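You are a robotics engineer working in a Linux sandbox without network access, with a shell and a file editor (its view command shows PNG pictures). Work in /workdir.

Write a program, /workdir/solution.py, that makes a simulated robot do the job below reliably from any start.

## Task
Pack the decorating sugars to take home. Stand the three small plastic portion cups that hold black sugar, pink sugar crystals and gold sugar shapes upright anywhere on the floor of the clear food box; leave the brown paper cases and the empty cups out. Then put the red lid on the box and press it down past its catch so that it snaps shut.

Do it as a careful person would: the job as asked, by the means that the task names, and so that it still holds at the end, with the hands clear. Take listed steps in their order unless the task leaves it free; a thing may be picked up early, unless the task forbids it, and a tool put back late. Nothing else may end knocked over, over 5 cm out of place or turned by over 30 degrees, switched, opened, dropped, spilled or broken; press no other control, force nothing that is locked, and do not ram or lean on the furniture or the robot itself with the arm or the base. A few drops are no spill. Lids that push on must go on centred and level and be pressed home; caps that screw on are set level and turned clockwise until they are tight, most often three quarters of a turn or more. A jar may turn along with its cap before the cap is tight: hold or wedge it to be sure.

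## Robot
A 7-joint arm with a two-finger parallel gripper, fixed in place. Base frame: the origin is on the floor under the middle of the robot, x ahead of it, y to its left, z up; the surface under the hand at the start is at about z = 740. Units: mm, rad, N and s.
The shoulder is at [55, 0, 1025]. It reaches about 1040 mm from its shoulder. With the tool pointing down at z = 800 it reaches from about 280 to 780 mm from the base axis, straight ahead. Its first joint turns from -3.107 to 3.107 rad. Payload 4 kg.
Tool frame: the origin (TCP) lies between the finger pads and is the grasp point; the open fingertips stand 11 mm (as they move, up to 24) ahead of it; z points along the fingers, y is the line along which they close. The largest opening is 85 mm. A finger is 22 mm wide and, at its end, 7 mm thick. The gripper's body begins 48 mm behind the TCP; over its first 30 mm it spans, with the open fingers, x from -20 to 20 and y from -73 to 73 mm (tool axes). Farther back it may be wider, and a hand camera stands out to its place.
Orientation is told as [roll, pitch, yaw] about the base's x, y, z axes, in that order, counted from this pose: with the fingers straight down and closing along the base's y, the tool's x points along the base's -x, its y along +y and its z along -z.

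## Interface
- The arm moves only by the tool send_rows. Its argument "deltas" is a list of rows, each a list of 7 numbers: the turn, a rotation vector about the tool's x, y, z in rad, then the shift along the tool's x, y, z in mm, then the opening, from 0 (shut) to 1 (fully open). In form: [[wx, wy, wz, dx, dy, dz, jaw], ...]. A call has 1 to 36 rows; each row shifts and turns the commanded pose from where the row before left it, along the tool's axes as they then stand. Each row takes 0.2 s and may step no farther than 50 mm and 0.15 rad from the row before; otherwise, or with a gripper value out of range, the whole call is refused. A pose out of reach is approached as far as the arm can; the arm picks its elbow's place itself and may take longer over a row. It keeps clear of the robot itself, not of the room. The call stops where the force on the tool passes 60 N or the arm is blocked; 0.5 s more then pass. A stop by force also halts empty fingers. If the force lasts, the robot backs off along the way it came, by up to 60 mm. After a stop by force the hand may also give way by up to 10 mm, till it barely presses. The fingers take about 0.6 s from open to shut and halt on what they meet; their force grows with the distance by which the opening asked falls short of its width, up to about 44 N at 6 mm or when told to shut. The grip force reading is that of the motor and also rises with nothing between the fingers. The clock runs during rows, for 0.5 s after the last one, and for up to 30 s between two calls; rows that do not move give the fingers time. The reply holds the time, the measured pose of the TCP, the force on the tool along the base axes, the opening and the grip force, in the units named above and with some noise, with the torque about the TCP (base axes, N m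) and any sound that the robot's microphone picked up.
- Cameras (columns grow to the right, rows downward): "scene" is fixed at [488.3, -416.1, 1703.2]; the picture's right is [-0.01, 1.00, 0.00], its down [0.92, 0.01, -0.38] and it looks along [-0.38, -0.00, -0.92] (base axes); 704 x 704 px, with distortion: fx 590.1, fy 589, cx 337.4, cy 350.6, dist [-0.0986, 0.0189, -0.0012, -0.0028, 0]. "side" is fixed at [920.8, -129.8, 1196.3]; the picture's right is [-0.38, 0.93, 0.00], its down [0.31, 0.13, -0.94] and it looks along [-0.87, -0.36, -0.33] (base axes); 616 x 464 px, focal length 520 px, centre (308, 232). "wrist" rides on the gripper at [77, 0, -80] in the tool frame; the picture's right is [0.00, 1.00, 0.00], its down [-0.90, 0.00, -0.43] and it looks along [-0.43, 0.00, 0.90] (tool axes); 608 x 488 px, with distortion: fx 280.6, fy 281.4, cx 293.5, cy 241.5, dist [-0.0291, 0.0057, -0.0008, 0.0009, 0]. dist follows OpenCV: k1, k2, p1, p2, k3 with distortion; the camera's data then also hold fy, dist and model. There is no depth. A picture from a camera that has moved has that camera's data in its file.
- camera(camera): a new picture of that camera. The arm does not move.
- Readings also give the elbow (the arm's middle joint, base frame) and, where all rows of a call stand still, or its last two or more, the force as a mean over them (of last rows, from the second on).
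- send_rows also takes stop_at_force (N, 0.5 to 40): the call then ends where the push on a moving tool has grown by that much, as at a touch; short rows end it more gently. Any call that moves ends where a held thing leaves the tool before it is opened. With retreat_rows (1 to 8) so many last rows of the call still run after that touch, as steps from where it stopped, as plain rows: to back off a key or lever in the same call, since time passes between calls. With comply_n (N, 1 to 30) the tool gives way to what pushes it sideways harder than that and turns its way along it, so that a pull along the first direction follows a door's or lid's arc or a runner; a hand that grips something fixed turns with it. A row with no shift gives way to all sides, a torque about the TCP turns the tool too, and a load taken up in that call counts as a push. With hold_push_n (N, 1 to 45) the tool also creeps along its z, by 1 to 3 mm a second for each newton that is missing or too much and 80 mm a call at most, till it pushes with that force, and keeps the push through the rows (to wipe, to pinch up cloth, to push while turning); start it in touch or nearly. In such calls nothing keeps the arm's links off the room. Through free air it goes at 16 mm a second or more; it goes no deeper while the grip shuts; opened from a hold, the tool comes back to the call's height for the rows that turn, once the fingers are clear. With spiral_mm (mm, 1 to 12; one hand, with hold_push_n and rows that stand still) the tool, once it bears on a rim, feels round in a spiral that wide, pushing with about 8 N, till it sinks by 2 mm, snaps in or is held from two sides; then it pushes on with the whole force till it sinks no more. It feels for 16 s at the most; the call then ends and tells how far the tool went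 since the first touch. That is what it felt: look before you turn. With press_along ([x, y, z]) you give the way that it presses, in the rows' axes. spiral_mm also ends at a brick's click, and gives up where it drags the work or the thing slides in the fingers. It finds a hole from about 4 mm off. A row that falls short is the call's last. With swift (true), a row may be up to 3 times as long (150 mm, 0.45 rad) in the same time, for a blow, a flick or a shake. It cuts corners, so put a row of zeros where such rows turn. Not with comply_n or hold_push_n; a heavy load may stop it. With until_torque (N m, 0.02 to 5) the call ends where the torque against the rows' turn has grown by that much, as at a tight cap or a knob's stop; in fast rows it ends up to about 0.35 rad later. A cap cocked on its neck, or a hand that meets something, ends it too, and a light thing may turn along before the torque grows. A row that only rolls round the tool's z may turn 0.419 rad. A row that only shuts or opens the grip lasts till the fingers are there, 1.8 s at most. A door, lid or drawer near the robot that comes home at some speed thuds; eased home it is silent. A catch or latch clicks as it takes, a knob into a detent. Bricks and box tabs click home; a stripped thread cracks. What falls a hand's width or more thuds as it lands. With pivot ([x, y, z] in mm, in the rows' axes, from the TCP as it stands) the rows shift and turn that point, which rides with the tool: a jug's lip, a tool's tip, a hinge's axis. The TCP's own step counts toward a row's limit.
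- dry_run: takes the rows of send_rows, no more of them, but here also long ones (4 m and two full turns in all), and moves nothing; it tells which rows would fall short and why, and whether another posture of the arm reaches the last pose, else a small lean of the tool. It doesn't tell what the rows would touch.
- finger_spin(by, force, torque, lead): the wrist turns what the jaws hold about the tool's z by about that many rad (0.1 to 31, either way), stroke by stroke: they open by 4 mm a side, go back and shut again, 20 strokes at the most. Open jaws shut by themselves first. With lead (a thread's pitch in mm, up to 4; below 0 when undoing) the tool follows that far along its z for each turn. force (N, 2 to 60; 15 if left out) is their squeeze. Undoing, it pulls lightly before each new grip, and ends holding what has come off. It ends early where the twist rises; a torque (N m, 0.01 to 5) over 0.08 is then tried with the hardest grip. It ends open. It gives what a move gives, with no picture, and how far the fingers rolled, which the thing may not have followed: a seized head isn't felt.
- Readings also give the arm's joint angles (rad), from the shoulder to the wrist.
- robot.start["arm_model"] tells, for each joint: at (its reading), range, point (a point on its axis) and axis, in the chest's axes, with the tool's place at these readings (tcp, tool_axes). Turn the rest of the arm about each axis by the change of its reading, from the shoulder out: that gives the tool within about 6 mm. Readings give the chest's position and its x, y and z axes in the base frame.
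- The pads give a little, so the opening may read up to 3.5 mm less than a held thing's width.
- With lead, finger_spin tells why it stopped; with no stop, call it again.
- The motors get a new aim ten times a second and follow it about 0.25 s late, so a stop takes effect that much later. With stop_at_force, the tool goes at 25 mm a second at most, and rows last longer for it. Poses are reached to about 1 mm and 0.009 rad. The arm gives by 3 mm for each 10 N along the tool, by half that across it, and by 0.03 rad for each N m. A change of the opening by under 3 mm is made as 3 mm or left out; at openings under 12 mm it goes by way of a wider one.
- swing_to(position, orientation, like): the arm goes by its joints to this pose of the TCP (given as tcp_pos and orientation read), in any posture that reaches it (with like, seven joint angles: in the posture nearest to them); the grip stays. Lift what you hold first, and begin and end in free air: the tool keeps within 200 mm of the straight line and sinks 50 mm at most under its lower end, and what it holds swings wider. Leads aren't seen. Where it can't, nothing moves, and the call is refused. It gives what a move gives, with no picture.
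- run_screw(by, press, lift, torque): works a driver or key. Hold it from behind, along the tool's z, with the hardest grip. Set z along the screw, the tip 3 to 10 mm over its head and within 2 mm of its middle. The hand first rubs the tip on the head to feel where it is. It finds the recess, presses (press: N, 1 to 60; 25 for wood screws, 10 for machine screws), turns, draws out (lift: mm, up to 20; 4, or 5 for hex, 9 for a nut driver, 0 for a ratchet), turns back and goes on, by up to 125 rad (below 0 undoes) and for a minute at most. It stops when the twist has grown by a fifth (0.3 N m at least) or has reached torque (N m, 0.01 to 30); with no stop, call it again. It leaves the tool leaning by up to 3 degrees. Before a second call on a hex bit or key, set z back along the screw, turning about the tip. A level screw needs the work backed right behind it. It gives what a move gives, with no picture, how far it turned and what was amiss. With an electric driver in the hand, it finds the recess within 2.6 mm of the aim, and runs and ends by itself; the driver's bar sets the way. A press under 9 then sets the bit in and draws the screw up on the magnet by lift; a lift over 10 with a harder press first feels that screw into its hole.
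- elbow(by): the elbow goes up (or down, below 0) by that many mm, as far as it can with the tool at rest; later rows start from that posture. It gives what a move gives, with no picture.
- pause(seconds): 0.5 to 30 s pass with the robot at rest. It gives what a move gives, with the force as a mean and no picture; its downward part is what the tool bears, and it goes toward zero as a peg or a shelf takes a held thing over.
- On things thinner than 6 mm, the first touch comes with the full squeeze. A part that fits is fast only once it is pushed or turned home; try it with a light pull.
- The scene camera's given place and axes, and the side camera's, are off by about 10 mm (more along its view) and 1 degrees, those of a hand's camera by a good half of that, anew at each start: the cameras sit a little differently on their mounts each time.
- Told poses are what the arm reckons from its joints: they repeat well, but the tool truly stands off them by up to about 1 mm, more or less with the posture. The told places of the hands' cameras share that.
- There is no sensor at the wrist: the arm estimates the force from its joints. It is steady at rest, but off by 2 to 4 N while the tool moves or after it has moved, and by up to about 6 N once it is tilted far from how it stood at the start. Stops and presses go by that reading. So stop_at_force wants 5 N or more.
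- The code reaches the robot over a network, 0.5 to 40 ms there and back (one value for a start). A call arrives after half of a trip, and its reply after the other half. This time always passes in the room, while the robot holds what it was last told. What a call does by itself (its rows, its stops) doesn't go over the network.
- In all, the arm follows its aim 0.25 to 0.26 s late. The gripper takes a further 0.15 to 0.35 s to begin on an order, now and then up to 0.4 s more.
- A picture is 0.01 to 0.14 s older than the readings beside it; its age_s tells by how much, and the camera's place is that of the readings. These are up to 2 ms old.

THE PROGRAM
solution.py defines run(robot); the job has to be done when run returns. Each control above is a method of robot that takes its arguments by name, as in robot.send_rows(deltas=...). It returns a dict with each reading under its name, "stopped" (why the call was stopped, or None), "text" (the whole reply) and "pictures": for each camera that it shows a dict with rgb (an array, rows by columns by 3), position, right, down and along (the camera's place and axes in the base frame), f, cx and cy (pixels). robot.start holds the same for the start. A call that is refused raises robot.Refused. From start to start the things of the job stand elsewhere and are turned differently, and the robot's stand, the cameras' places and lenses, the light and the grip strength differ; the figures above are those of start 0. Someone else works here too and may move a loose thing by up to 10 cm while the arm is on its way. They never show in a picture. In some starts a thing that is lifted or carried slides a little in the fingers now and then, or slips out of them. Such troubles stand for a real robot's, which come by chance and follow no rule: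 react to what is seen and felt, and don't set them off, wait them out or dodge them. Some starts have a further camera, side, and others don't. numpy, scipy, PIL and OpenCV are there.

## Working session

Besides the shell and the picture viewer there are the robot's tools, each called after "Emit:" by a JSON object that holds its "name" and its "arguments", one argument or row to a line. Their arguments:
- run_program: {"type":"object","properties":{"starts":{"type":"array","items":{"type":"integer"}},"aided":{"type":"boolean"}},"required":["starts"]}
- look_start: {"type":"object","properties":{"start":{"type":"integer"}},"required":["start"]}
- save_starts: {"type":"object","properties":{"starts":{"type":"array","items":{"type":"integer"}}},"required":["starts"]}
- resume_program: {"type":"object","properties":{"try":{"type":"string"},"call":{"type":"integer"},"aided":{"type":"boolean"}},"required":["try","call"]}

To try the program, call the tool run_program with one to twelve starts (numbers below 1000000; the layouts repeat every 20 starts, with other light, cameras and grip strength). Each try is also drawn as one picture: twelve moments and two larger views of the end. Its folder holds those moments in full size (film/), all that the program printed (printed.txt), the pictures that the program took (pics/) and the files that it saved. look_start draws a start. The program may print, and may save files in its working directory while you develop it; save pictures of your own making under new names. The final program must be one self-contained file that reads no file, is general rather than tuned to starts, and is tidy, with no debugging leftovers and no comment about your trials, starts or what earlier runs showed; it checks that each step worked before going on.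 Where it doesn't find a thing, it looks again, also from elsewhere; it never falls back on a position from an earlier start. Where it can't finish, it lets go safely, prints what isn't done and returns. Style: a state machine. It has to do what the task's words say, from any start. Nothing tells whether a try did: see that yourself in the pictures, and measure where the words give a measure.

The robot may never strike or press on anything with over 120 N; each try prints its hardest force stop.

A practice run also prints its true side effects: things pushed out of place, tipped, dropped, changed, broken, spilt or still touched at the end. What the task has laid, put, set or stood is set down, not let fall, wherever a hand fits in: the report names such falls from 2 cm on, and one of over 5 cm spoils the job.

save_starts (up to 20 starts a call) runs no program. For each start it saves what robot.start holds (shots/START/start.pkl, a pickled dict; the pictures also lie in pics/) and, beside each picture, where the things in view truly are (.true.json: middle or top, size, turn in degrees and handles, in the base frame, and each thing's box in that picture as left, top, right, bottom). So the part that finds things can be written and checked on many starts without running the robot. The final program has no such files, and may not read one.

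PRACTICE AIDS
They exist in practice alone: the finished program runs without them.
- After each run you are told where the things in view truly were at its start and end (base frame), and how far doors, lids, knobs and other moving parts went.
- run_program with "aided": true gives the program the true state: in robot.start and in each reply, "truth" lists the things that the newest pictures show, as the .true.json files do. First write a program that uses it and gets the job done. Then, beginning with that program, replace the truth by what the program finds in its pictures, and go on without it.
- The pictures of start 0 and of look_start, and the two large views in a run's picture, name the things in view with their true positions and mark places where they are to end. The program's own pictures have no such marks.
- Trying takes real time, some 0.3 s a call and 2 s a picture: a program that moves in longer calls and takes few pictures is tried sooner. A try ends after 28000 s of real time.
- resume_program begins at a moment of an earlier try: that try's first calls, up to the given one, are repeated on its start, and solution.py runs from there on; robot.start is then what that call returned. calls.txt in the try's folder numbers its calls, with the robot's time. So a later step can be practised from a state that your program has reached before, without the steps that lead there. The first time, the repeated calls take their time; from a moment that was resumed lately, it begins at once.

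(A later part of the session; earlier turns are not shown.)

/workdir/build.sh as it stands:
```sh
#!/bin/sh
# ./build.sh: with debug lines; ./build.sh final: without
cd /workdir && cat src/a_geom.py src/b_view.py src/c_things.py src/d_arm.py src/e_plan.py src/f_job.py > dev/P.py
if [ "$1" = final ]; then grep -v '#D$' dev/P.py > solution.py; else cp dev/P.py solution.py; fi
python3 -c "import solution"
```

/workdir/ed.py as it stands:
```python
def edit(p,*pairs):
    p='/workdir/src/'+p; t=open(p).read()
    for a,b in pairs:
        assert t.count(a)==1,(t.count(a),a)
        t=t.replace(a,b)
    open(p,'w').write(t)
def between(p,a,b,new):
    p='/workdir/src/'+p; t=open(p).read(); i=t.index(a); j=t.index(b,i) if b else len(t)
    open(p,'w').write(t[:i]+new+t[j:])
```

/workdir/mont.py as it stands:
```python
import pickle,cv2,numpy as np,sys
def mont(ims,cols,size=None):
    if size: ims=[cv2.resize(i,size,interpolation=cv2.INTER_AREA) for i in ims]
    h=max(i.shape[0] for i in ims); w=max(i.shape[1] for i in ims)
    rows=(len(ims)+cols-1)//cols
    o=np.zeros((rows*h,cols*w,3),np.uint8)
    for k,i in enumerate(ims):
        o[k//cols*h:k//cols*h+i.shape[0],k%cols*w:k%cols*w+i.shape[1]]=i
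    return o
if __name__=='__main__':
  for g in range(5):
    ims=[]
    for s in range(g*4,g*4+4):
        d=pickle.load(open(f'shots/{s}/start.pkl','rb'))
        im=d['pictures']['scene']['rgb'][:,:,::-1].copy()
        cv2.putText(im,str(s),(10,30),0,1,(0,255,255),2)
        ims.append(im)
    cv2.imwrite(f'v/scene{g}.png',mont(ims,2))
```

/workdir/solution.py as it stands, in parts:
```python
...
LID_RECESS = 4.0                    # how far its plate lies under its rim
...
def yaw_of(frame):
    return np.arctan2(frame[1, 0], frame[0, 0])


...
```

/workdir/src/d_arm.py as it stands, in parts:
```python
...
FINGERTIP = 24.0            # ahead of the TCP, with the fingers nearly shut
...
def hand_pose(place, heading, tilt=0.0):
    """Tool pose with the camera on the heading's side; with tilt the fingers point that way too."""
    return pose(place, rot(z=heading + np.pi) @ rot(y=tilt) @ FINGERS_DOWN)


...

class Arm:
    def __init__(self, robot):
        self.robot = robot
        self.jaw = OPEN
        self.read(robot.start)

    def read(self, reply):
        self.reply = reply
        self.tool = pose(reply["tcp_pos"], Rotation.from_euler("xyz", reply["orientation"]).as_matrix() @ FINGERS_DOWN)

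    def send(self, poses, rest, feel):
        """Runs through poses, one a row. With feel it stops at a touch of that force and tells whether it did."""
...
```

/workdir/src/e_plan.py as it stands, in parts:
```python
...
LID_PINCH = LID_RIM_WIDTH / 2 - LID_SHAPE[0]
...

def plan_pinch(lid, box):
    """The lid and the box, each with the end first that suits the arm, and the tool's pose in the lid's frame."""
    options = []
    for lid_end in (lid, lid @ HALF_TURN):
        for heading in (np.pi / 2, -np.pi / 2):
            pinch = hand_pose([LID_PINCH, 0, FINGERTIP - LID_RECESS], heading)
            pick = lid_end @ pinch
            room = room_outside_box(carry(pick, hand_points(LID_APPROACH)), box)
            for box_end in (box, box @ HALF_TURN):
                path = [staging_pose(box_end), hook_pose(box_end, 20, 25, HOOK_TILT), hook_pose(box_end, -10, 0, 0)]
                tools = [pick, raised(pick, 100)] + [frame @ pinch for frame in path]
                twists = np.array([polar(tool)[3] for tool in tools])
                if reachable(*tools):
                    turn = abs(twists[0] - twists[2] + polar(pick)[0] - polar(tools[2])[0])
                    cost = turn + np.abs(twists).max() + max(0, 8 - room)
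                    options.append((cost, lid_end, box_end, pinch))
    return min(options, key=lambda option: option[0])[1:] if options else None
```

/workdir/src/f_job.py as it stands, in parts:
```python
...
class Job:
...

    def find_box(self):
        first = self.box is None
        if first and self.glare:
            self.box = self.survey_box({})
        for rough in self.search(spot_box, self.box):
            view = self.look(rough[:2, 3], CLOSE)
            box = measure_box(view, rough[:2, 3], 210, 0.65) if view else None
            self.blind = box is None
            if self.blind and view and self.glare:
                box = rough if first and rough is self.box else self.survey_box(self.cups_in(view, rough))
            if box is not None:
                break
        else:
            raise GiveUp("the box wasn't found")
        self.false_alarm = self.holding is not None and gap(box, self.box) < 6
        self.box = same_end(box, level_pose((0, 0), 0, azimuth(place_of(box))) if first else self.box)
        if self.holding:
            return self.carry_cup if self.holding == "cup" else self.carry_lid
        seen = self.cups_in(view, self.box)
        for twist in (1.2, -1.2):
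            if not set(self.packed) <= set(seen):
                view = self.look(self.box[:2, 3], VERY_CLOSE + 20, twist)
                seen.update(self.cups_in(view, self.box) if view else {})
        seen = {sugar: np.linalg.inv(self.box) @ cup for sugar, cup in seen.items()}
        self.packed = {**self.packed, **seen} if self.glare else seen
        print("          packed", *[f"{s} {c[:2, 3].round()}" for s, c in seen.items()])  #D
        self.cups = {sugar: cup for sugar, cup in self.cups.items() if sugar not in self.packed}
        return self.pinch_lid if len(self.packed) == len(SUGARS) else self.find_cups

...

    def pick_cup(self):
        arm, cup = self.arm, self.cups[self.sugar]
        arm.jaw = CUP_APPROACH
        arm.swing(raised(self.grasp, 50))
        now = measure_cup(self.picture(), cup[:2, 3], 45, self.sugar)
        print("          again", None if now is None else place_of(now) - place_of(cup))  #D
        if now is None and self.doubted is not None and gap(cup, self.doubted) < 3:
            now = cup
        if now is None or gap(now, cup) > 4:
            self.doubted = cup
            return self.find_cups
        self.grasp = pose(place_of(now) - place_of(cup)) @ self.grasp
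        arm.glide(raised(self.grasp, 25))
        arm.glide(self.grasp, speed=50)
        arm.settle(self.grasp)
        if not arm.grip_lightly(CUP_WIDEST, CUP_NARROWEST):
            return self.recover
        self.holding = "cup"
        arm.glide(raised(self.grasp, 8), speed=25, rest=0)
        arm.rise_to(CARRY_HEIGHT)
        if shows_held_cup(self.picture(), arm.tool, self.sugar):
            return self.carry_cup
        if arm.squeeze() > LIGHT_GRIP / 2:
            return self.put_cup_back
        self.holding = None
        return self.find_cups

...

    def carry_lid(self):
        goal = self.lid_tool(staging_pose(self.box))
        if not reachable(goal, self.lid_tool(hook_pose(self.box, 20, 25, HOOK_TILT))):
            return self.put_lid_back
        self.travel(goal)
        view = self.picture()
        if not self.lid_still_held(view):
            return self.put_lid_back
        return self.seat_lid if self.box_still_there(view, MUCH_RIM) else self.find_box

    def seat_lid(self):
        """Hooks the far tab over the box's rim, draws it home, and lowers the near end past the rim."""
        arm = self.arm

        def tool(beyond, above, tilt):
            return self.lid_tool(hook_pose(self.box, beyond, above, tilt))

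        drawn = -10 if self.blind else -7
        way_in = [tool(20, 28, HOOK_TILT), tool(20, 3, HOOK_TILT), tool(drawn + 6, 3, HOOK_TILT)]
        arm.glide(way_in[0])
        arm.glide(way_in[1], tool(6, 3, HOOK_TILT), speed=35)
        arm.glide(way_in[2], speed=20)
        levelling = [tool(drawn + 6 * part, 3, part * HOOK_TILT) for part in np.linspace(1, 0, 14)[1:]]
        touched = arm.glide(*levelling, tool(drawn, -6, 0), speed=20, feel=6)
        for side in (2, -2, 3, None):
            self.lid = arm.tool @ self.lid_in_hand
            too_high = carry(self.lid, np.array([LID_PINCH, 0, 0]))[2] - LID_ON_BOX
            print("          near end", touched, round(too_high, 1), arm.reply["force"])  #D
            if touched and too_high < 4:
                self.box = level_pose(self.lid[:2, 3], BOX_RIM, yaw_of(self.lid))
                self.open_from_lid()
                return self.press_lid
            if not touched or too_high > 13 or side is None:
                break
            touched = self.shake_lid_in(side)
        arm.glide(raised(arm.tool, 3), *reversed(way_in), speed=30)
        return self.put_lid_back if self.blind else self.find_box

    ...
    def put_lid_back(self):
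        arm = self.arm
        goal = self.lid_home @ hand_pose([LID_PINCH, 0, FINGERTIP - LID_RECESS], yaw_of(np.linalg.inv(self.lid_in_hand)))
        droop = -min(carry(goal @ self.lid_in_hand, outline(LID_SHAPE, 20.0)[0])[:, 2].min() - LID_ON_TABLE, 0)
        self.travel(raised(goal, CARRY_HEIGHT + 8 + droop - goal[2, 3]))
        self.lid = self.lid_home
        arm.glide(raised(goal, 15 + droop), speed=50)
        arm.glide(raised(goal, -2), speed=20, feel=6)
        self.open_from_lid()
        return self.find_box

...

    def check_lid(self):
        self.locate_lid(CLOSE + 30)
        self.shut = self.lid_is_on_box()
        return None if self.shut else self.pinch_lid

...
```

View /workdir/runs/038_start5/film.png

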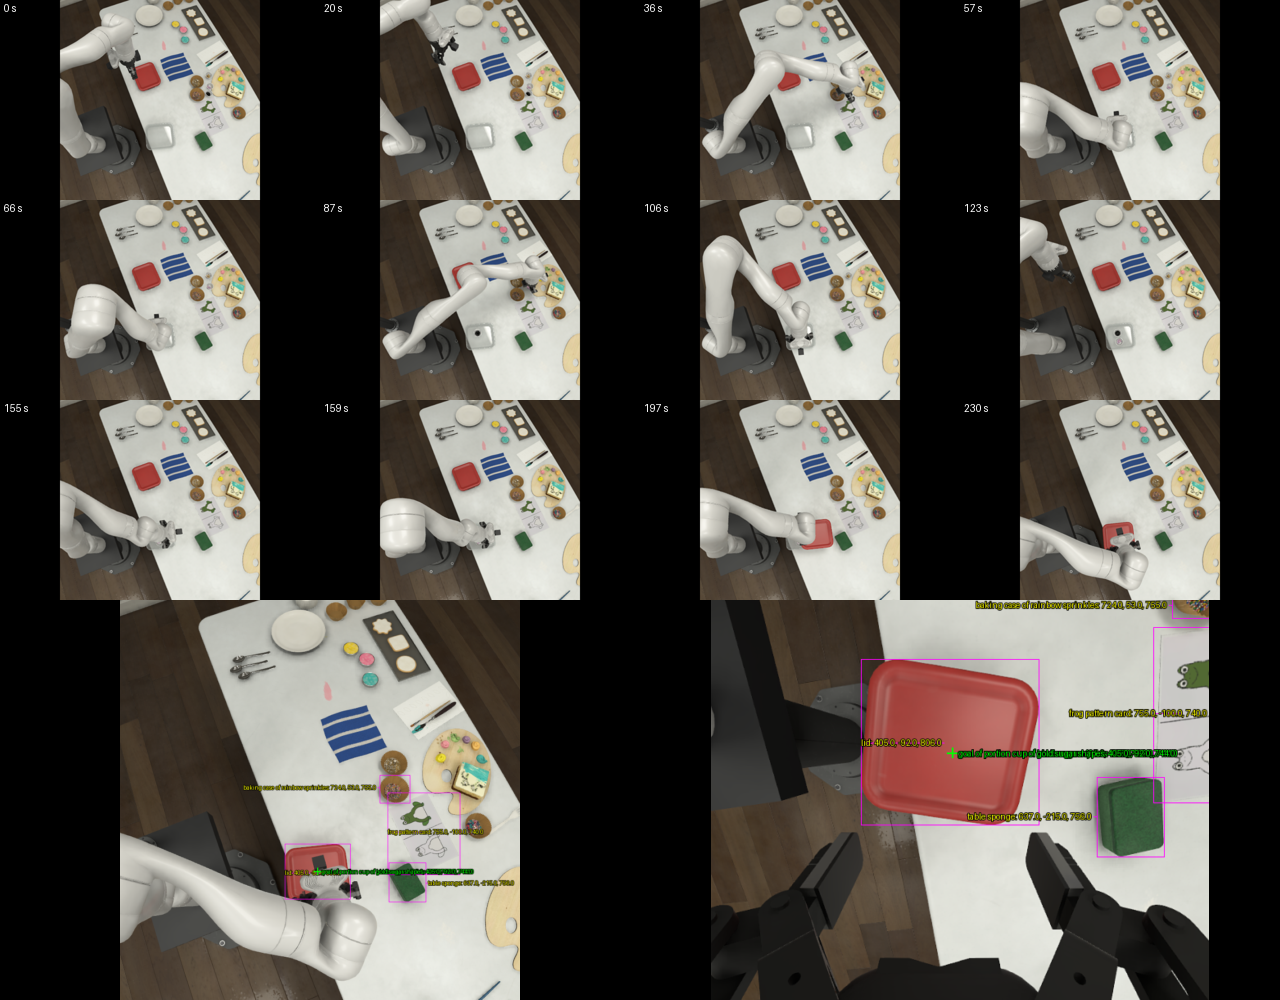

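```bash
cd /workdir && grep -H "near end" runs/0[2-3]*/printed.txt | awk '{print $1,$4,$5}' | sed 's#runs/##; s#/printed.txt:##' | paste -sd';' | fold -w 200
```

```text
021_start101 3.5 ;021_start101 3.5 ;021_start101 3.4 ;021_start101 3.0 ;021_start101 3.6 ;021_start101 3.5 ;021_start101 3.4 ;021_start101 3.5 ;021_start101 4.0 ;021_start101 4.2 ;021_start101 4.3 ;02
1_start101 4.0 ;021_start101 24.0 ;021_start101 23.9 ;021_start101 23.5 ;021_start101 23.5 ;021_start101 7.0 ;021_start101 6.7 ;021_start101 6.8 ;021_start101 7.0 ;021_start101 2.5 ;021_start101 2.7 ;
021_start101 2.9 ;021_start101 3.1 ;021_start101 2.5 ;021_start101 2.6 ;021_start101 2.8 ;021_start101 2.6 ;021_start102 -0.0 ;021_start103 1.0 ;021_start104 1.8 ;025_start100 True 0.1;025_start101 Tr
ue 0.1;025_start5 True 0.3;025_start6 True 0.6;028_start10 True 7.2;028_start10 True -0.4;028_start12 True 0.1;028_start8 True -0.1;028_start9 True 0.0;035_start11 True 0.1;035_start12 True 0.2;035_st
art13 True 0.4;035_start14 True -0.0;035_start15 True -0.1;036_start16 True -0.1;036_start17 True 0.1;036_start30 True 0.1;036_start5 True 0.3;036_start7 True -0.2;037_start100 True 7.9;037_start100 T
rue 5.6;037_start100 True 3.8;037_start100 True 0.3;037_start18 True 0.1;037_start19 True -0.1;037_start27 True 1.3;037_start31 True -0.0;037_start37 True -0.1;038_start5 True -0.1
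```

```bash
cd /workdir && cp -r src src_before_final && python3 - <<'E'
from ed import edit
edit('f_job.py',
 ("if touched and too_high < 4:", "if touched and too_high < 2.5:"),
 ("""        goal = self.lid_home @ hand_pose([LID_PINCH, 0, FINGERTIP - LID_RECESS], yaw_of(np.linalg.inv(self.lid_in_hand)))
""", """        goal = self.lid_home @ pinch_pose(yaw_of(np.linalg.inv(self.lid_in_hand)))
"""),
 ("""    def find_box(self):
""", """    def find_box(self):
        \"\"\"Measures the box and, with an empty hand, checks which cups stand upright in it.\"\"\"
"""),
 ("""    def pick_cup(self):
""", """    def pick_cup(self):
        \"\"\"Makes sure that the cup is still in its place, grips it lightly by the rim and lifts it.\"\"\"
"""),
 ("""    def carry_lid(self):
""", """    def carry_lid(self):
        \"\"\"Brings the lid over the box and checks both of them there.\"\"\"
"""),
 ("""    def check_lid(self):
""", """    def check_lid(self):
        \"\"\"Looks from above, with the hand clear, whether the lid lies level on the box.\"\"\"
"""),
)
edit('e_plan.py',
 ("""def plan_pinch(lid, box):
""", """def pinch_pose(heading):
    \"\"\"Tool pose, in the lid's frame, that pinches the rim at its near end.\"\"\"
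    return hand_pose([LID_PINCH, 0, FINGERTIP - LID_RECESS], heading)


def plan_pinch(lid, box):
"""),
 ("pinch = hand_pose([LID_PINCH, 0, FINGERTIP - LID_RECESS], heading)", "pinch = pinch_pose(heading)"),
)
edit('d_arm.py',
 ("""class Arm:
""", """class Arm:
    \"\"\"Moves the tool by poses in the base frame; jaw is the opening that each move asks for.\"\"\"

"""),
)
E
./build.sh final; grep -c "#D" solution.py; awk 'length>120{print FNR": "length}' solution.py; wc -l solution.py; grep -n "print(\|open(\|truth\|import" solution.py; grep -n "#" solution.py | grep -v -- "----"; cp solution.py final_v1.py
```

```text
0
1263 solution.py
5:from collections import Counter, namedtuple
6:from contextlib import suppress
7:from functools import partial
9:import cv2
10:import numpy as np
11:from scipy import ndimage
12:from scipy.optimize import least_squares
13:from scipy.spatial.distance import cdist
14:from scipy.spatial.transform import Rotation
833:            print(f"{self.arm.reply['clock']:6.1f} s  {name}")
837:                print("          stopped:", trouble)
1252:            print("The hand could not get clear:", trouble)
1259:        print("Done: the three cups are in the box and its lid has snapped shut.")
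1263:        print(f"Gave up, because {reason}. Not done:", "; ".join(missing + ["the lid is not shut"]))
20:# Shapes are half length, half width and corner radius. A thing's frame lies in the middle of its top.
24:MOUTH_SHAPE = (20.1, 20.1, 20.1)    # where a cup's grey wall meets its bright rim
31:BOX_FOOT = (9.5, 66.0)              # how far it lies inside the rim and under it
34:LID_ON_TABLE = TABLE + 27.0         # it stands on the tabs at its two ends
39:LID_RECESS = 4.0                    # how far its plate lies under its rim
234:FREE = np.eye(6)            # freedoms of a fit: each row is a shift and turn that it may apply
490:SWEEP = (-2.4, 1.6)         # azimuths in which the arm stays clear of the robot's own mast
494:FINGERTIP = 24.0            # ahead of the TCP, with the fingers nearly shut
655:CUP_APPROACH, CUP_RELEASE = 52.0, 48.0                                      # openings of the fingers
656:CUP_WIDEST, CUP_NARROWEST = 41.5, 38.0                                      # a hard grip would crack the cup
659:SLOTS = np.array([[-10.0, 25.0], [-10.0, -25.0], [38.0, 0.0]])              # for the cups, in the box's frame
664:IN_PINCH = np.vstack([FREE[[0, 1, 3, 5]], FREE[4] + LID_PINCH * UNITS[4] * FREE[2]])     # how a held lid can slide
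797:HIGH, CLOSE, VERY_CLOSE = TABLE + 410.0, TABLE + 280.0, TABLE + 215.0       # heights of the hand camera
799:MUCH_RIM, SOME_RIM = 85.0, 12.0     # of the box, that show past the hand from above it and from inside it
811:        self.landmarks = []         # that correct the scene camera
813:        self.glare = False          # the hand camera is so bright that the clear box may not show
814:        self.blind = False          # the box didn't show, and its pose comes from the scene camera
815:        self.false_alarm = False    # the box seemed to have moved under the held thing, but it hadn't
817:        self.cups = {}              # sugar: last known pose of the cups on the table
818:        self.packed = {}            # sugar: pose in the box's frame
820:        self.doubted = None         # a cup that didn't show from just above it
821:        self.lid_home = None        # where the lid last lay on the table
822:        self.lid_in_hand = None     # the lid's pose in the tool's frame
```

Emit:
{"name": "run_program", "arguments": {
  "starts": [1000,1001,1002,1003,1004,1005,1006,1007,1008,1009]
}}

```text
start 1000: the program ran to its end; ended at 205 s after 167 calls; force stops 0; side effects: none; picture: runs/039_start1000/film.png
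truly, at the start (base frame, mm): portion cup of black sugar middle [148.0, -702.0, 755.0], turned -158.0 degrees; box top [1.0, -515.0, 744.0], turned 123.0 degrees; portion cup of pink sugar crystals middle [387.0, -709.0, 755.0], turned 45.0 degrees; portion cup of gold sugar shapes middle [425.0, -684.0, 755.0], turned 45.0 degrees; take-home box middle [1.0, -515.0, 774.0], turned 123.0 degrees; lid middle [297.0, -311.0, 758.0], turned 45.0 degrees; wiping cloth middle [445.0, -463.0, 741.0], its own corners [[441.0, -585.0, 742.0], [564.0, -470.0, 742.0], [450.0, -346.0, 741.0], [327.0, -461.0, 741.0]], 100% lying open; baking case of sugar pearls middle [385.0, -622.0, 755.0], turned 45.0 degrees; baking case of rainbow sprinkles middle [302.0, -651.0, 755.0], turned 45.0 degrees
truly, at the end (base frame, mm): portion cup of black sugar middle [15.0, -486.0, 759.0], turned 137.0 degrees; box top [-2.0, -510.0, 744.0], turned 123.0 degrees; portion cup of pink sugar crystals middle [-27.0, -515.0, 759.0], turned 19.0 degrees; portion cup of gold sugar shapes middle [19.0, -542.0, 759.0], turned 49.0 degrees; take-home box middle [-2.0, -510.0, 774.0], turned 123.0 degrees; lid middle [-2.0, -510.0, 806.0], turned -57.0 degrees; table sponge middle [51.0, -779.0, 756.0]; baking case of rainbow sprinkles middle [302.0, -651.0, 755.0], turned 45.0 degrees; frog pattern card middle [216.0, -782.0, 740.0], its own corners [[188.0, -907.0, 740.0], [342.0, -755.0, 740.0], [243.0, -656.0, 740.0], [90.0, -808.0, 740.0]], 100% lying open; baking case of sugar pearls middle [385.0, -622.0, 755.0], turned 45.0 degrees
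   0.0 s  calibrate
  16.3 s  find_box
  25.6 s  find_cups
  34.8 s  pick_cup
  50.3 s  carry_cup
  54.4 s  stand_cup
  64.6 s  find_box
  67.1 s  find_cups
  74.7 s  pick_cup
  89.5 s  carry_cup
  95.2 s  stand_cup
 105.6 s  find_box
 108.1 s  find_cups
 112.0 s  pick_cup
 129.1 s  carry_cup
 134.6 s  stand_cup
 145.1 s  find_box
 147.2 s  pinch_lid
 165.5 s  carry_lid
 171.1 s  seat_lid
 182.3 s  press_lid
 203.8 s  check_lid
Done: the three cups are in the box and its lid has snapped shut.

start 1001: the program ran to its end; ended at 184 s after 154 calls; force stops 0; side effects: none; picture: runs/039_start1001/film.png
truly, at the start (base frame, mm): portion cup of black sugar middle [647.0, -67.0, 755.0], turned 90.0 degrees; box top [327.0, -37.0, 744.0], turned -49.0 degrees; portion cup of pink sugar crystals middle [675.0, -27.0, 755.0], turned 90.0 degrees; portion cup of gold sugar shapes middle [674.0, 182.0, 755.0], turned -172.0 degrees; take-home box middle [327.0, -37.0, 774.0], turned -49.0 degrees; baking case of rainbow sprinkles middle [574.0, -47.0, 755.0], turned 90.0 degrees; baking case of sugar pearls middle [612.0, 33.0, 755.0], turned 90.0 degrees; lid middle [330.0, 190.0, 758.0], turned 90.0 degrees; wiping cloth middle [542.0, 188.0, 741.0], its own corners [[626.0, 98.0, 742.0], [631.0, 267.0, 742.0], [463.0, 274.0, 741.0], [458.0, 105.0, 741.0]], 100% lying open; frog pattern card middle [605.0, -200.0, 740.0], its own corners [[675.0, -308.0, 740.0], [676.0, -92.0, 740.0], [536.0, -92.0, 740.0], [535.0, -308.0, 740.0]], 100% lying open; yellow icing dollop middle [772.0, -6.0, 749.0]; table sponge middle [487.0, -315.0, 756.0]
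truly, at the end (base frame, mm): portion cup of black sugar middle [314.0, -59.0, 759.0], turned 108.0 degrees; portion cup of pink sugar crystals middle [344.0, -19.0, 759.0], turned 69.0 degrees; portion cup of gold sugar shapes middle [362.0, -74.0, 759.0], turned 124.0 degrees; take-home box middle [332.0, -42.0, 774.0], turned -49.0 degrees; lid middle [332.0, -42.0, 806.0], turned 131.0 degrees; baking case of rainbow sprinkles middle [574.0, -47.0, 755.0], turned 90.0 degrees; table sponge middle [487.0, -315.0, 756.0]; frog pattern card middle [605.0, -200.0, 740.0], its own corners [[675.0, -308.0, 740.0], [676.0, -92.0, 740.0], [536.0, -92.0, 740.0], [535.0, -308.0, 740.0]], 100% lying open; baking case of sugar pearls middle [612.0, 33.0, 755.0], turned 90.0 degrees; wiping cloth middle [542.0, 188.0, 741.0], its own corners [[626.0, 98.0, 742.0], [631.0, 267.0, 742.0], [463.0, 274.0, 741.0], [458.0, 105.0, 741.0]], 100% lying open
   0.0 s  calibrate
  16.3 s  find_box
  24.6 s  find_cups
  31.6 s  pick_cup
  43.8 s  carry_cup
  48.1 s  stand_cup
  58.7 s  find_box
  60.8 s  find_cups
  63.8 s  pick_cup
  79.7 s  carry_cup
  84.0 s  stand_cup
  94.4 s  find_box
  96.6 s  find_cups
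 104.3 s  pick_cup
 120.2 s  carry_cup
 125.5 s  stand_cup
 136.2 s  find_box
 138.5 s  pinch_lid
 154.0 s  carry_lid
 157.0 s  seat_lid
 168.1 s  press_lid
 182.1 s  check_lid
Done: the three cups are in the box and its lid has snapped shut.

start 1002: the program ran to its end; ended at 195 s after 166 calls; force stops 0; side effects: none; picture: runs/039_start1002/film.png
truly, at the start (base frame, mm): portion cup of black sugar middle [529.0, -2.0, 755.0], turned -26.0 degrees; box top [353.0, 78.0, 744.0], turned -117.0 degrees; portion cup of pink sugar crystals middle [725.0, 123.0, 755.0], turned 90.0 degrees; portion cup of gold sugar shapes middle [579.0, 191.0, 755.0], turned 66.0 degrees; take-home box middle [353.0, 78.0, 774.0], turned -117.0 degrees; baking case of rainbow sprinkles middle [624.0, 103.0, 755.0], turned 90.0 degrees; baking case of sugar pearls middle [662.0, 183.0, 755.0], turned 90.0 degrees; table sponge middle [537.0, -165.0, 756.0]; frog pattern card middle [655.0, -50.0, 740.0], its own corners [[725.0, -158.0, 740.0], [726.0, 58.0, 740.0], [586.0, 58.0, 740.0], [585.0, -158.0, 740.0]], 100% lying open; lid middle [380.0, 340.0, 758.0], turned 90.0 degrees; wiping cloth middle [592.0, 338.0, 741.0], its own corners [[676.0, 248.0, 742.0], [681.0, 417.0, 742.0], [513.0, 424.0, 741.0], [508.0, 255.0, 741.0]], 100% lying open
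truly, at the end (base frame, mm): portion cup of black sugar middle [326.0, 78.0, 759.0], turned -37.0 degrees; portion cup of pink sugar crystals middle [371.0, 55.0, 759.0], turned 53.0 degrees; portion cup of gold sugar shapes middle [369.0, 110.0, 759.0], turned 110.0 degrees; take-home box middle [352.0, 76.0, 774.0], turned -116.0 degrees; lid middle [352.0, 76.0, 806.0], turned 64.0 degrees; baking case of rainbow sprinkles middle [624.0, 103.0, 755.0], turned 90.0 degrees; table sponge middle [537.0, -165.0, 756.0]; baking case of sugar pearls middle [662.0, 183.0, 755.0], turned 90.0 degrees; wiping cloth middle [592.0, 338.0, 741.0], its own corners [[676.0, 248.0, 742.0], [681.0, 417.0, 742.0], [513.0, 424.0, 741.0], [508.0, 255.0, 741.0]], 100% lying open; frog pattern card middle [655.0, -50.0, 740.0], its own corners [[725.0, -158.0, 740.0], [726.0, 58.0, 740.0], [586.0, 58.0, 740.0], [585.0, -158.0, 740.0]], 100% lying open
   0.0 s  calibrate
  17.2 s  find_box
  26.1 s  find_cups
  32.8 s  pick_cup
  51.0 s  carry_cup
  54.4 s  stand_cup
  64.9 s  find_box
  67.0 s  find_cups
  74.7 s  pick_cup
  90.6 s  carry_cup
  94.9 s  stand_cup
 105.4 s  find_box
 109.4 s  find_cups
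 116.4 s  pick_cup
 132.2 s  carry_cup
 135.5 s  stand_cup
 146.1 s  find_box
 148.6 s  pinch_lid
 165.0 s  carry_lid
 168.2 s  seat_lid
 179.4 s  press_lid
 193.6 s  check_lid
Done: the three cups are in the box and its lid has snapped shut.

start 1003: the program ran to its end; ended at 198 s after 159 calls; force stops 0; side effects: none; picture: runs/039_start1003/film.png
truly, at the start (base frame, mm): portion cup of black sugar middle [647.0, -67.0, 755.0], turned 90.0 degrees; box top [320.0, -162.0, 744.0], turned 26.0 degrees; portion cup of pink sugar crystals middle [675.0, -27.0, 755.0], turned 90.0 degrees; portion cup of gold sugar shapes middle [675.0, 141.0, 755.0], turned 5.0 degrees; take-home box middle [320.0, -162.0, 774.0], turned 26.0 degrees; lid middle [330.0, 190.0, 758.0], turned 90.0 degrees; wiping cloth middle [542.0, 188.0, 741.0], its own corners [[626.0, 98.0, 742.0], [631.0, 267.0, 742.0], [463.0, 274.0, 741.0], [458.0, 105.0, 741.0]], 100% lying open; baking case of sugar pearls middle [612.0, 33.0, 755.0], turned 90.0 degrees; baking case of rainbow sprinkles middle [574.0, -47.0, 755.0], turned 90.0 degrees; pan of teal food paint middle [684.0, 350.0, 747.0], turned 78.0 degrees
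truly, at the end (base frame, mm): portion cup of black sugar middle [321.0, -192.0, 759.0], turned 16.0 degrees; portion cup of pink sugar crystals middle [299.0, -147.0, 759.0], turned -7.0 degrees; portion cup of gold sugar shapes middle [353.0, -146.0, 759.0], turned 17.0 degrees; take-home box middle [316.0, -164.0, 774.0], turned 26.0 degrees; lid middle [316.0, -164.0, 806.0], turned 26.0 degrees; table sponge middle [487.0, -315.0, 756.0]; baking case of rainbow sprinkles middle [574.0, -47.0, 755.0], turned 90.0 degrees; frog pattern card middle [605.0, -200.0, 740.0], its own corners [[675.0, -308.0, 740.0], [676.0, -92.0, 740.0], [536.0, -92.0, 740.0], [535.0, -308.0, 740.0]], 100% lying open; baking case of sugar pearls middle [612.0, 33.0, 755.0], turned 90.0 degrees
   0.0 s  calibrate
  17.9 s  find_box
  26.9 s  find_cups
  34.4 s  pick_cup
  46.8 s  carry_cup
  52.3 s  stand_cup
  62.8 s  find_box
  64.6 s  find_cups
  68.0 s  pick_cup
  85.3 s  carry_cup
  90.0 s  stand_cup
 100.7 s  find_box
 103.0 s  find_cups
 111.4 s  pick_cup
 127.0 s  carry_cup
 132.8 s  stand_cup
 143.1 s  find_box
 145.8 s  pinch_lid
 161.8 s  carry_lid
 165.8 s  seat_lid
 176.8 s  press_lid
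 195.8 s  check_lid
Done: the three cups are in the box and its lid has snapped shut.

start 1004: the program ran to its end; ended at 262 s after 207 calls; force stops 0; side effects: none; picture: runs/039_start1004/film.png
truly, at the start (base frame, mm): portion cup of black sugar middle [417.0, 697.0, 755.0], turned 180.0 degrees; box top [442.0, 321.0, 744.0], turned -112.0 degrees; portion cup of pink sugar crystals middle [378.0, 725.0, 755.0], turned 180.0 degrees; portion cup of gold sugar shapes middle [230.0, 719.0, 755.0], turned 73.0 degrees; take-home box middle [442.0, 321.0, 774.0], turned -112.0 degrees; lid middle [160.0, 380.0, 758.0], turned 180.0 degrees
truly, at the end (base frame, mm): portion cup of black sugar middle [461.0, 295.0, 759.0], turned 95.0 degrees; box top [439.0, 314.0, 744.0], turned -112.0 degrees; portion cup of pink sugar crystals middle [410.0, 315.0, 759.0], turned -129.0 degrees; portion cup of gold sugar shapes middle [453.0, 350.0, 759.0], turned 65.0 degrees; take-home box middle [439.0, 314.0, 774.0], turned -112.0 degrees; lid middle [439.0, 314.0, 806.0], turned 68.0 degrees; baking case of rainbow sprinkles middle [397.0, 623.0, 755.0], turned 180.0 degrees; baking case of sugar pearls middle [318.0, 662.0, 755.0], turned 180.0 degrees; table sponge middle [665.0, 537.0, 756.0]; wiping cloth middle [163.0, 592.0, 741.0], its own corners [[252.0, 676.0, 742.0], [84.0, 681.0, 742.0], [76.0, 513.0, 741.0], [245.0, 508.0, 741.0]], 100% lying open; frog pattern card middle [550.0, 655.0, 740.0], its own corners [[659.0, 725.0, 740.0], [443.0, 725.0, 740.0], [442.0, 585.0, 740.0], [658.0, 585.0, 740.0]], 100% lying open
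   0.0 s  calibrate
  17.9 s  find_box
  27.0 s  find_cups
  34.5 s  pick_cup
  51.9 s  carry_cup
  57.1 s  stand_cup
  67.8 s  find_box
  72.0 s  find_cups
  75.5 s  pick_cup
  94.9 s  carry_cup
 100.1 s  stand_cup
 110.6 s  find_box
 113.4 s  find_cups
 121.5 s  pick_cup
          stopped: stopped in row 1: the held thing left the tool; the commanded pose is now the measured one
 133.6 s  recover
 137.9 s  find_box
 141.6 s  find_cups
 145.6 s  pick_cup
 167.4 s  carry_cup
 172.9 s  stand_cup
 183.4 s  find_box
 185.4 s  pinch_lid
          stopped: stopped in row 1: the held thing left the tool; the commanded pose is now the measured one
 198.7 s  recover
 202.6 s  pinch_lid
 217.2 s  carry_lid
 223.2 s  seat_lid
 238.8 s  press_lid
 260.3 s  check_lid
Done: the three cups are in the box and its lid has snapped shut.

start 1005: the program ran to its end; ended at 268 s after 265 calls; force stops 0; side effects: none; picture: runs/039_start1005/film.png
truly, at the start (base frame, mm): portion cup of black sugar middle [797.0, 33.0, 755.0], turned 90.0 degrees; box top [414.0, -93.0, 744.0], turned -17.0 degrees; portion cup of pink sugar crystals middle [825.0, 72.0, 755.0], turned 90.0 degrees; portion cup of gold sugar shapes middle [853.0, 142.0, 755.0], turned -169.0 degrees; take-home box middle [414.0, -93.0, 774.0], turned -17.0 degrees; lid middle [480.0, 290.0, 758.0], turned 90.0 degrees; teaspoon middle [480.0, 635.0, 747.0], turned -180.0 degrees; teaspoon middle [462.0, 671.0, 747.0], turned 178.0 degrees
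truly, at the end (base frame, mm): portion cup of black sugar middle [398.0, -115.0, 759.0], turned -25.0 degrees; box top [414.0, -93.0, 744.0], turned -17.0 degrees; portion cup of pink sugar crystals middle [413.0, -65.0, 759.0], turned 106.0 degrees; portion cup of gold sugar shapes middle [452.0, -106.0, 759.0], turned 163.0 degrees; take-home box middle [414.0, -93.0, 774.0], turned -17.0 degrees; lid middle [480.0, 290.0, 758.0], turned 90.0 degrees; wiping cloth middle [692.0, 287.0, 741.0], its own corners [[776.0, 198.0, 742.0], [781.0, 367.0, 742.0], [613.0, 374.0, 741.0], [608.0, 205.0, 741.0]], 100% lying open; teaspoon middle [480.0, 635.0, 747.0], turned -180.0 degrees; baking case of sugar pearls middle [762.0, 133.0, 755.0], turned 90.0 degrees; teaspoon middle [462.0, 671.0, 747.0], turned 178.0 degrees; baking case of rainbow sprinkles middle [724.0, 53.0, 755.0], turned 90.0 degrees
   0.0 s  calibrate
  17.8 s  find_box
  27.2 s  find_cups
  35.1 s  pick_cup
  47.6 s  carry_cup
  52.9 s  stand_cup
  63.4 s  find_box
  67.0 s  find_cups
  70.4 s  pick_cup
  86.6 s  carry_cup
  92.7 s  stand_cup
 103.2 s  find_box
 106.7 s  find_cups
 110.8 s  pick_cup
 134.6 s  carry_cup
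 141.3 s  stand_cup
 151.6 s  find_box
 153.3 s  pinch_lid
          stopped: the arm fell short of its goal
 161.7 s  recover
 163.9 s  pinch_lid
          stopped: the arm fell short of its goal
 169.8 s  recover
 172.1 s  pinch_lid
          stopped: the arm fell short of its goal
 177.8 s  recover
 180.0 s  pinch_lid
          stopped: the arm fell short of its goal
 186.2 s  recover
 188.5 s  pinch_lid
          stopped: the arm fell short of its goal
 194.2 s  recover
 196.4 s  pinch_lid
          stopped: the arm fell short of its goal
 202.1 s  recover
 204.3 s  pinch_lid
          stopped: the arm fell short of its goal
 210.0 s  recover
 212.2 s  pinch_lid
          stopped: the arm fell short of its goal
 217.8 s  recover
 220.1 s  pinch_lid
          stopped: the arm fell short of its goal
 225.8 s  recover
 228.1 s  pinch_lid
          stopped: the arm fell short of its goal
 233.7 s  recover
 235.9 s  pinch_lid
          stopped: the arm fell short of its goal
 241.6 s  recover
 243.8 s  pinch_lid
          stopped: the arm fell short of its goal
 249.6 s  recover
 251.8 s  pinch_lid
          stopped: the arm fell short of its goal
 257.4 s  recover
 259.6 s  pinch_lid
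          stopped: the arm fell short of its goal
 265.5 s  recover
Gave up, because the step 'pinch_lid' failed too often. Not done: the lid is not shut

start 1006: the program ran to its end; ended at 191 s after 151 calls; force stops 0; side effects: none; picture: runs/039_start1006/film.png
truly, at the start (base frame, mm): portion cup of black sugar middle [647.0, -67.0, 755.0], turned 90.0 degrees; box top [317.0, -137.0, 744.0], turned 81.0 degrees; portion cup of pink sugar crystals middle [675.0, -28.0, 755.0], turned 90.0 degrees; portion cup of gold sugar shapes middle [684.0, 17.0, 755.0], turned 90.0 degrees; take-home box middle [317.0, -137.0, 774.0], turned 81.0 degrees; lid middle [330.0, 190.0, 758.0], turned 90.0 degrees; wiping cloth middle [542.0, 187.0, 741.0], its own corners [[626.0, 98.0, 742.0], [631.0, 267.0, 742.0], [463.0, 274.0, 741.0], [458.0, 105.0, 741.0]], 100% lying open; pan of teal food paint middle [684.0, 350.0, 747.0], turned 78.0 degrees; baking case of sugar pearls middle [612.0, 33.0, 755.0], turned 90.0 degrees; teaspoon middle [330.0, 535.0, 747.0], turned -180.0 degrees
truly, at the end (base frame, mm): portion cup of black sugar middle [310.0, -182.0, 759.0], turned -14.0 degrees; portion cup of pink sugar crystals middle [342.0, -139.0, 759.0], turned -13.0 degrees; portion cup of gold sugar shapes middle [291.0, -129.0, 759.0], turned 78.0 degrees; take-home box middle [316.0, -144.0, 774.0], turned 80.0 degrees; lid middle [316.0, -144.0, 806.0], turned 80.0 degrees; table sponge middle [487.0, -315.0, 756.0]; baking case of rainbow sprinkles middle [574.0, -47.0, 755.0], turned 90.0 degrees; frog pattern card middle [605.0, -200.0, 740.0], its own corners [[675.0, -308.0, 740.0], [676.0, -92.0, 740.0], [536.0, -92.0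, 740.0], [535.0, -308.0, 740.0]], 100% lying open; baking case of sugar pearls middle [612.0, 33.0, 755.0], turned 90.0 degrees
   0.0 s  calibrate
  17.3 s  find_box
  26.1 s  find_cups
  33.5 s  pick_cup
  49.5 s  carry_cup
  55.2 s  stand_cup
  65.9 s  find_box
  67.4 s  find_cups
  70.5 s  pick_cup
  90.5 s  carry_cup
  96.0 s  stand_cup
 106.7 s  find_box
 108.4 s  find_cups
 111.5 s  pick_cup
 123.4 s  carry_cup
 129.0 s  stand_cup
 139.6 s  find_box
 142.7 s  pinch_lid
 158.7 s  carry_lid
 162.1 s  seat_lid
 173.4 s  press_lid
 189.0 s  check_lid
Done: the three cups are in the box and its lid has snapped shut.

start 1007: the program ran to its end; ended at 197 s after 160 calls; force stops 0; side effects: none; picture: runs/039_start1007/film.png
truly, at the start (base frame, mm): portion cup of black sugar middle [603.0, -155.0, 755.0], turned -104.0 degrees; box top [433.0, -93.0, 744.0], turned 174.0 degrees; portion cup of pink sugar crystals middle [775.0, -27.0, 755.0], turned 90.0 degrees; portion cup of gold sugar shapes middle [823.0, 49.0, 755.0], turned 93.0 degrees; take-home box middle [433.0, -93.0, 774.0], turned 174.0 degrees; table sponge middle [587.0, -315.0, 756.0]; frog pattern card middle [705.0, -200.0, 740.0], its own corners [[775.0, -308.0, 740.0], [776.0, -92.0, 740.0], [636.0, -92.0, 740.0], [635.0, -308.0, 740.0]], 100% lying open; baking case of rainbow sprinkles middle [674.0, -47.0, 755.0], turned 90.0 degrees
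truly, at the end (base frame, mm): portion cup of black sugar middle [423.0, -66.0, 759.0], turned -170.0 degrees; box top [430.0, -92.0, 744.0], turned 174.0 degrees; portion cup of pink sugar crystals middle [417.0, -116.0, 759.0], turned 11.0 degrees; portion cup of gold sugar shapes middle [469.0, -98.0, 759.0], turned 81.0 degrees; take-home box middle [430.0, -92.0, 774.0], turned 174.0 degrees; lid middle [430.0, -92.0, 806.0], turned -6.0 degrees; baking case of rainbow sprinkles middle [674.0, -47.0, 755.0], turned 90.0 degrees; baking case of sugar pearls middle [712.0, 33.0, 755.0], turned 90.0 degrees; table sponge middle [587.0, -315.0, 756.0]; wiping cloth middle [642.0, 188.0, 741.0], its own corners [[726.0, 98.0, 742.0], [731.0, 267.0, 742.0], [563.0, 274.0, 741.0], [558.0, 105.0, 741.0]], 100% lying open; frog pattern card middle [705.0, -200.0, 740.0], its own corners [[775.0, -308.0, 740.0], [776.0, -92.0, 740.0], [636.0, -92.0, 740.0], [635.0, -308.0, 740.0]], 100% lying open
   0.0 s  calibrate
  19.0 s  find_box
  27.8 s  find_cups
  34.6 s  pick_cup
  45.8 s  carry_cup
  50.0 s  stand_cup
  60.6 s  find_box
  63.5 s  find_cups
  71.5 s  pick_cup
  87.9 s  carry_cup
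  92.6 s  stand_cup
 103.1 s  find_box
 106.0 s  find_cups
 109.8 s  pick_cup
 125.8 s  carry_cup
 130.6 s  stand_cup
 141.2 s  find_box
 142.9 s  pinch_lid
 158.5 s  carry_lid
 163.7 s  seat_lid
 174.8 s  press_lid
 195.5 s  check_lid
Done: the three cups are in the box and its lid has snapped shut.

start 1008: the program ran to its end; ended at 206 s after 160 calls; force stops 0; side effects: none; picture: runs/039_start1008/film.png
truly, at the start (base frame, mm): portion cup of black sugar middle [697.0, -17.0, 755.0], turned 90.0 degrees; box top [386.0, -34.0, 744.0], turned -177.0 degrees; portion cup of pink sugar crystals middle [725.0, 22.0, 755.0], turned 90.0 degrees; portion cup of gold sugar shapes middle [734.0, 67.0, 755.0], turned 90.0 degrees; take-home box middle [386.0, -34.0, 774.0], turned -177.0 degrees; baking case of rainbow sprinkles middle [624.0, 3.0, 755.0], turned 90.0 degrees; table sponge middle [537.0, -265.0, 756.0]; frog pattern card middle [655.0, -150.0, 740.0], its own corners [[725.0, -258.0, 740.0], [726.0, -42.0, 740.0], [586.0, -42.0, 740.0], [585.0, -258.0, 740.0]], 100% lying open; baking case of sugar pearls middle [662.0, 83.0, 755.0], turned 90.0 degrees
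truly, at the end (base frame, mm): portion cup of black sugar middle [424.0, -33.0, 759.0], turned 88.0 degrees; box top [385.0, -34.0, 744.0], turned -178.0 degrees; portion cup of pink sugar crystals middle [374.0, -11.0, 759.0], turned -60.0 degrees; portion cup of gold sugar shapes middle [375.0, -63.0, 759.0], turned -5.0 degrees; take-home box middle [385.0, -34.0, 774.0], turned -178.0 degrees; lid middle [385.0, -34.0, 806.0], turned 2.0 degrees; baking case of rainbow sprinkles middle [624.0, 3.0, 755.0], turned 90.0 degrees; baking case of sugar pearls middle [662.0, 83.0, 755.0], turned 90.0 degrees; wiping cloth middle [592.0, 237.0, 741.0], its own corners [[676.0, 148.0, 742.0], [681.0, 317.0, 742.0], [513.0, 324.0, 741.0], [508.0, 155.0, 741.0]], 100% lying open; table sponge middle [537.0, -265.0, 756.0]; frog pattern card middle [655.0, -150.0, 740.0], its own corners [[725.0, -258.0, 740.0], [726.0, -42.0, 740.0], [586.0, -42.0, 740.0], [585.0, -258.0, 740.0]], 100% lying open
   0.0 s  calibrate
  18.8 s  find_box
  27.6 s  find_cups
  35.0 s  pick_cup
  48.8 s  carry_cup
  56.6 s  stand_cup
  67.3 s  find_box
  70.2 s  find_cups
  73.3 s  pick_cup
  90.9 s  carry_cup
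  96.2 s  stand_cup
 107.2 s  find_box
 110.5 s  find_cups
 113.8 s  pick_cup
 130.7 s  carry_cup
 134.4 s  stand_cup
 140.2 s  find_box
 142.3 s  carry_cup
 144.9 s  stand_cup
 155.8 s  find_box
 157.6 s  pinch_lid
 173.6 s  carry_lid
 178.7 s  seat_lid
 190.1 s  press_lid
 204.5 s  check_lid
Done: the three cups are in the box and its lid has snapped shut.

start 1009: the program ran to its end; ended at 297 s after 263 calls; force stops 0; side effects: none; picture: runs/039_start1009/film.png
truly, at the start (base frame, mm): portion cup of black sugar middle [647.0, -67.0, 755.0], turned 90.0 degrees; box top [385.0, -38.0, 744.0], turned -38.0 degrees; portion cup of pink sugar crystals middle [675.0, -27.0, 755.0], turned 90.0 degrees; portion cup of gold sugar shapes middle [684.0, 17.0, 755.0], turned 90.0 degrees; take-home box middle [385.0, -38.0, 774.0], turned -38.0 degrees; baking case of rainbow sprinkles middle [574.0, -47.0, 755.0], turned 90.0 degrees; baking case of sugar pearls middle [612.0, 33.0, 755.0], turned 90.0 degrees; frog pattern card middle [605.0, -200.0, 740.0], its own corners [[675.0, -308.0, 740.0], [676.0, -92.0, 740.0], [536.0, -92.0, 740.0], [535.0, -308.0, 740.0]], 100% lying open; wiping cloth middle [542.0, 188.0, 741.0], its own corners [[626.0, 98.0, 742.0], [631.0, 267.0, 742.0], [463.0, 274.0, 741.0], [458.0, 105.0, 741.0]], 100% lying open; yellow icing dollop middle [772.0, -6.0, 749.0]; pink icing dollop middle [810.0, 32.0, 749.0]; painted cake middle [818.0, -115.0, 760.0]; used wooden palette middle [808.0, -63.0, 742.0], turned 90.0 degrees; lid middle [330.0, 190.0, 758.0], turned 90.0 degrees; table sponge middle [487.0, -315.0, 756.0]; baking case of mixed sprinkles middle [762.0, -251.0, 755.0], turned 90.0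 degrees
truly, at the end (base frame, mm): portion cup of black sugar middle [415.0, -62.0, 759.0], turned 43.0 degrees; box top [385.0, -38.0, 744.0], turned -38.0 degrees; portion cup of pink sugar crystals middle [393.0, -13.0, 759.0], turned 44.0 degrees; portion cup of gold sugar shapes middle [362.0, -51.0, 759.0], turned 140.0 degrees; take-home box middle [385.0, -38.0, 774.0], turned -38.0 degrees; lid middle [330.0, 190.0, 758.0], turned 90.0 degrees; wiping cloth middle [542.0, 188.0, 741.0], its own corners [[626.0, 98.0, 742.0], [631.0, 267.0, 742.0], [463.0, 274.0, 741.0], [458.0, 105.0, 741.0]], 100% lying open; teaspoon middle [330.0, 535.0, 747.0], turned -180.0 degrees; teaspoon middle [312.0, 571.0, 747.0], turned 178.0 degrees; teaspoon middle [334.0, 607.0, 747.0], turned 176.0 degrees; pan of teal food paint middle [684.0, 350.0, 747.0], turned 78.0 degrees; baking case of sugar pearls middle [612.0, 33.0, 755.0], turned 90.0 degrees; baking case of rainbow sprinkles middle [574.0, -47.0, 755.0], turned 90.0 degrees; pan of pink food paint middle [710.0, 432.0, 747.0], turned 98.0 degrees; pan of yellow food paint middle [678.0, 497.0, 747.0], turned 115.0 degrees; side plate middle [530.0, 640.0, 750.0], turned 90.0 degrees
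   0.0 s  calibrate
  20.6 s  find_box
  29.3 s  find_cups
  36.5 s  pick_cup
  54.1 s  carry_cup
  57.9 s  stand_cup
  68.9 s  find_box
  71.2 s  find_cups
  74.2 s  pick_cup
  90.8 s  carry_cup
  95.2 s  stand_cup
 106.0 s  find_box
 108.7 s  find_cups
 111.6 s  pick_cup
 128.9 s  carry_cup
 132.2 s  stand_cup
 142.9 s  find_box
 145.0 s  pinch_lid
          stopped: the arm fell short of its goal
 153.7 s  recover
 156.9 s  pinch_lid
          stopped: the arm fell short of its goal
 164.1 s  recover
 167.2 s  pinch_lid
          stopped: the arm fell short of its goal
 174.6 s  recover
 177.8 s  pinch_lid
          stopped: the arm fell short of its goal
 185.1 s  recover
 188.4 s  pinch_lid
          stopped: the arm fell short of its goal
 195.8 s  recover
 199.0 s  pinch_lid
          stopped: the arm fell short of its goal
 207.2 s  recover
 210.5 s  pinch_lid
          stopped: the arm fell short of its goal
 217.9 s  recover
 221.0 s  pinch_lid
          stopped: the arm fell short of its goal
 228.4 s  recover
 231.5 s  pinch_lid
          stopped: the arm fell short of its goal
 238.9 s  recover
 242.2 s  pinch_lid
          stopped: the arm fell short of its goal
 250.2 s  recover
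 253.2 s  pinch_lid
          stopped: the arm fell short of its goal
 260.6 s  recover
 263.9 s  pinch_lid
          stopped: the arm fell short of its goal
 271.5 s  recover
 274.6 s  pinch_lid
          stopped: the arm fell short of its goal
 282.0 s  recover
 285.1 s  pinch_lid
          stopped: the arm fell short of its goal
 292.4 s  recover
Gave up, because the step 'pinch_lid' failed too often. Not done: the lid is not shut
```

```bash
cd /workdir && ls runs/039_start1005 runs/039_start1005/pics | head -30; sed -n 118,140p runs/039_start1005/calls.txt | cut -c1-420
```

```text
runs/039_start1005:
calls.txt
film
film.png
pics
printed.txt
solution.py

runs/039_start1005/pics:
000_scene.json
000_scene.png
000_side.json
000_side.png
000_wrist.json
000_wrist.png
001_scene.json
001_scene.png
005_wrist.json
005_wrist.png
007_wrist.json
007_wrist.png
009_wrist.json
009_wrist.png
012_wrist.json
012_wrist.png
014_wrist.json
014_wrist.png
015_scene.json
015_scene.png
019_wrist.json
118 145.1 s camera
119 146.8 s send_rows
120 147.9 s send_rows
121 149.0 s send_rows
122 150.1 s send_rows
123 151.6 s send_rows
124 153.3 s send_rows
125 153.3 s camera
126 156.9 s send_rows
127 156.9 s camera
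128 158.8 s send_rows
129 158.8 s camera
130 159.6 s send_rows
131 160.3 s send_rows
132 161.0 s send_rows
133 161.7 s send_rows
134 162.6 s send_rows
135 163.9 s send_rows
136 165.4 s send_rows
137 165.4 s camera
138 166.9 s send_rows
139 166.9 s camera
140 167.7 s send_rows
```

```bash
cd /workdir && cat dev/dbg.py; sed -n 120,140p runs/039_start1009/calls.txt | cut -c1-300
```

```text
import sys,json,glob,re,cv2,numpy as np
sys.path[:0]=['/workdir/dev','/workdir']
import P
from mont import mont
np.set_printoptions(precision=2,suppress=True,linewidth=160)
def pic(path):
    d=json.load(open(path[:-4]+'.json')); d['rgb']=cv2.imread(path)[:,:,::-1].copy(); return d
def pics(run,cam='wrist'): return sorted(glob.glob(f'/workdir/runs/{run}/pics/*_{cam}.png'))
def mount(run):
    t=open(f'/workdir/runs/{run}/printed.txt').read(); m=re.findall(r"mount \[(.*?)\]",t)[-1].replace(",", " ")
    return np.array([float(x) for x in m.split()])*P.UNITS
def view(run,k,cam='wrist'): 
    f=pics(run,cam)[k]; v=P.View(pic(f),mount(run) if cam=='wrist' else np.zeros(6)); v.img=cv2.imread(f); return v
def tool(v):
    # told camera pose -> told tool pose
    a=np.array([[0,1,0],[-0.903,0,-0.43],[-0.43,0,0.903]]).T
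    return v.told@np.linalg.inv(P.pose([77,0,-80],P.Rotation.from_matrix(a).as_matrix()))
def draw(v,fits,k=2):
    im=cv2.resize(v.img,None,fx=k,fy=k,interpolation=cv2.INTER_CUBIC)
    for f in fits:
        m=P.misses(f.edges,f.frame)
        for p,e in zip(f.edges.pixels,m): cv2.circle(im,tuple(np.round((p+.5)*k-.5).astype(int)),2,(0,255,0) if abs(e)<.9 else (255,0,255),-1)
    return im
120 142.9 s send_rows
121 145.0 s send_rows
122 145.1 s camera
123 147.8 s send_rows
124 147.8 s camera
125 150.1 s send_rows
126 150.1 s camera
127 151.5 s send_rows
128 152.2 s send_rows
129 152.9 s send_rows
130 153.7 s send_rows
131 154.6 s send_rows
132 156.9 s send_rows
133 158.7 s send_rows
134 158.7 s camera
135 160.5 s send_rows
136 160.5 s camera
137 161.9 s send_rows
138 162.7 s send_rows
139 163.4 s send_rows
140 164.1 s send_rows
```

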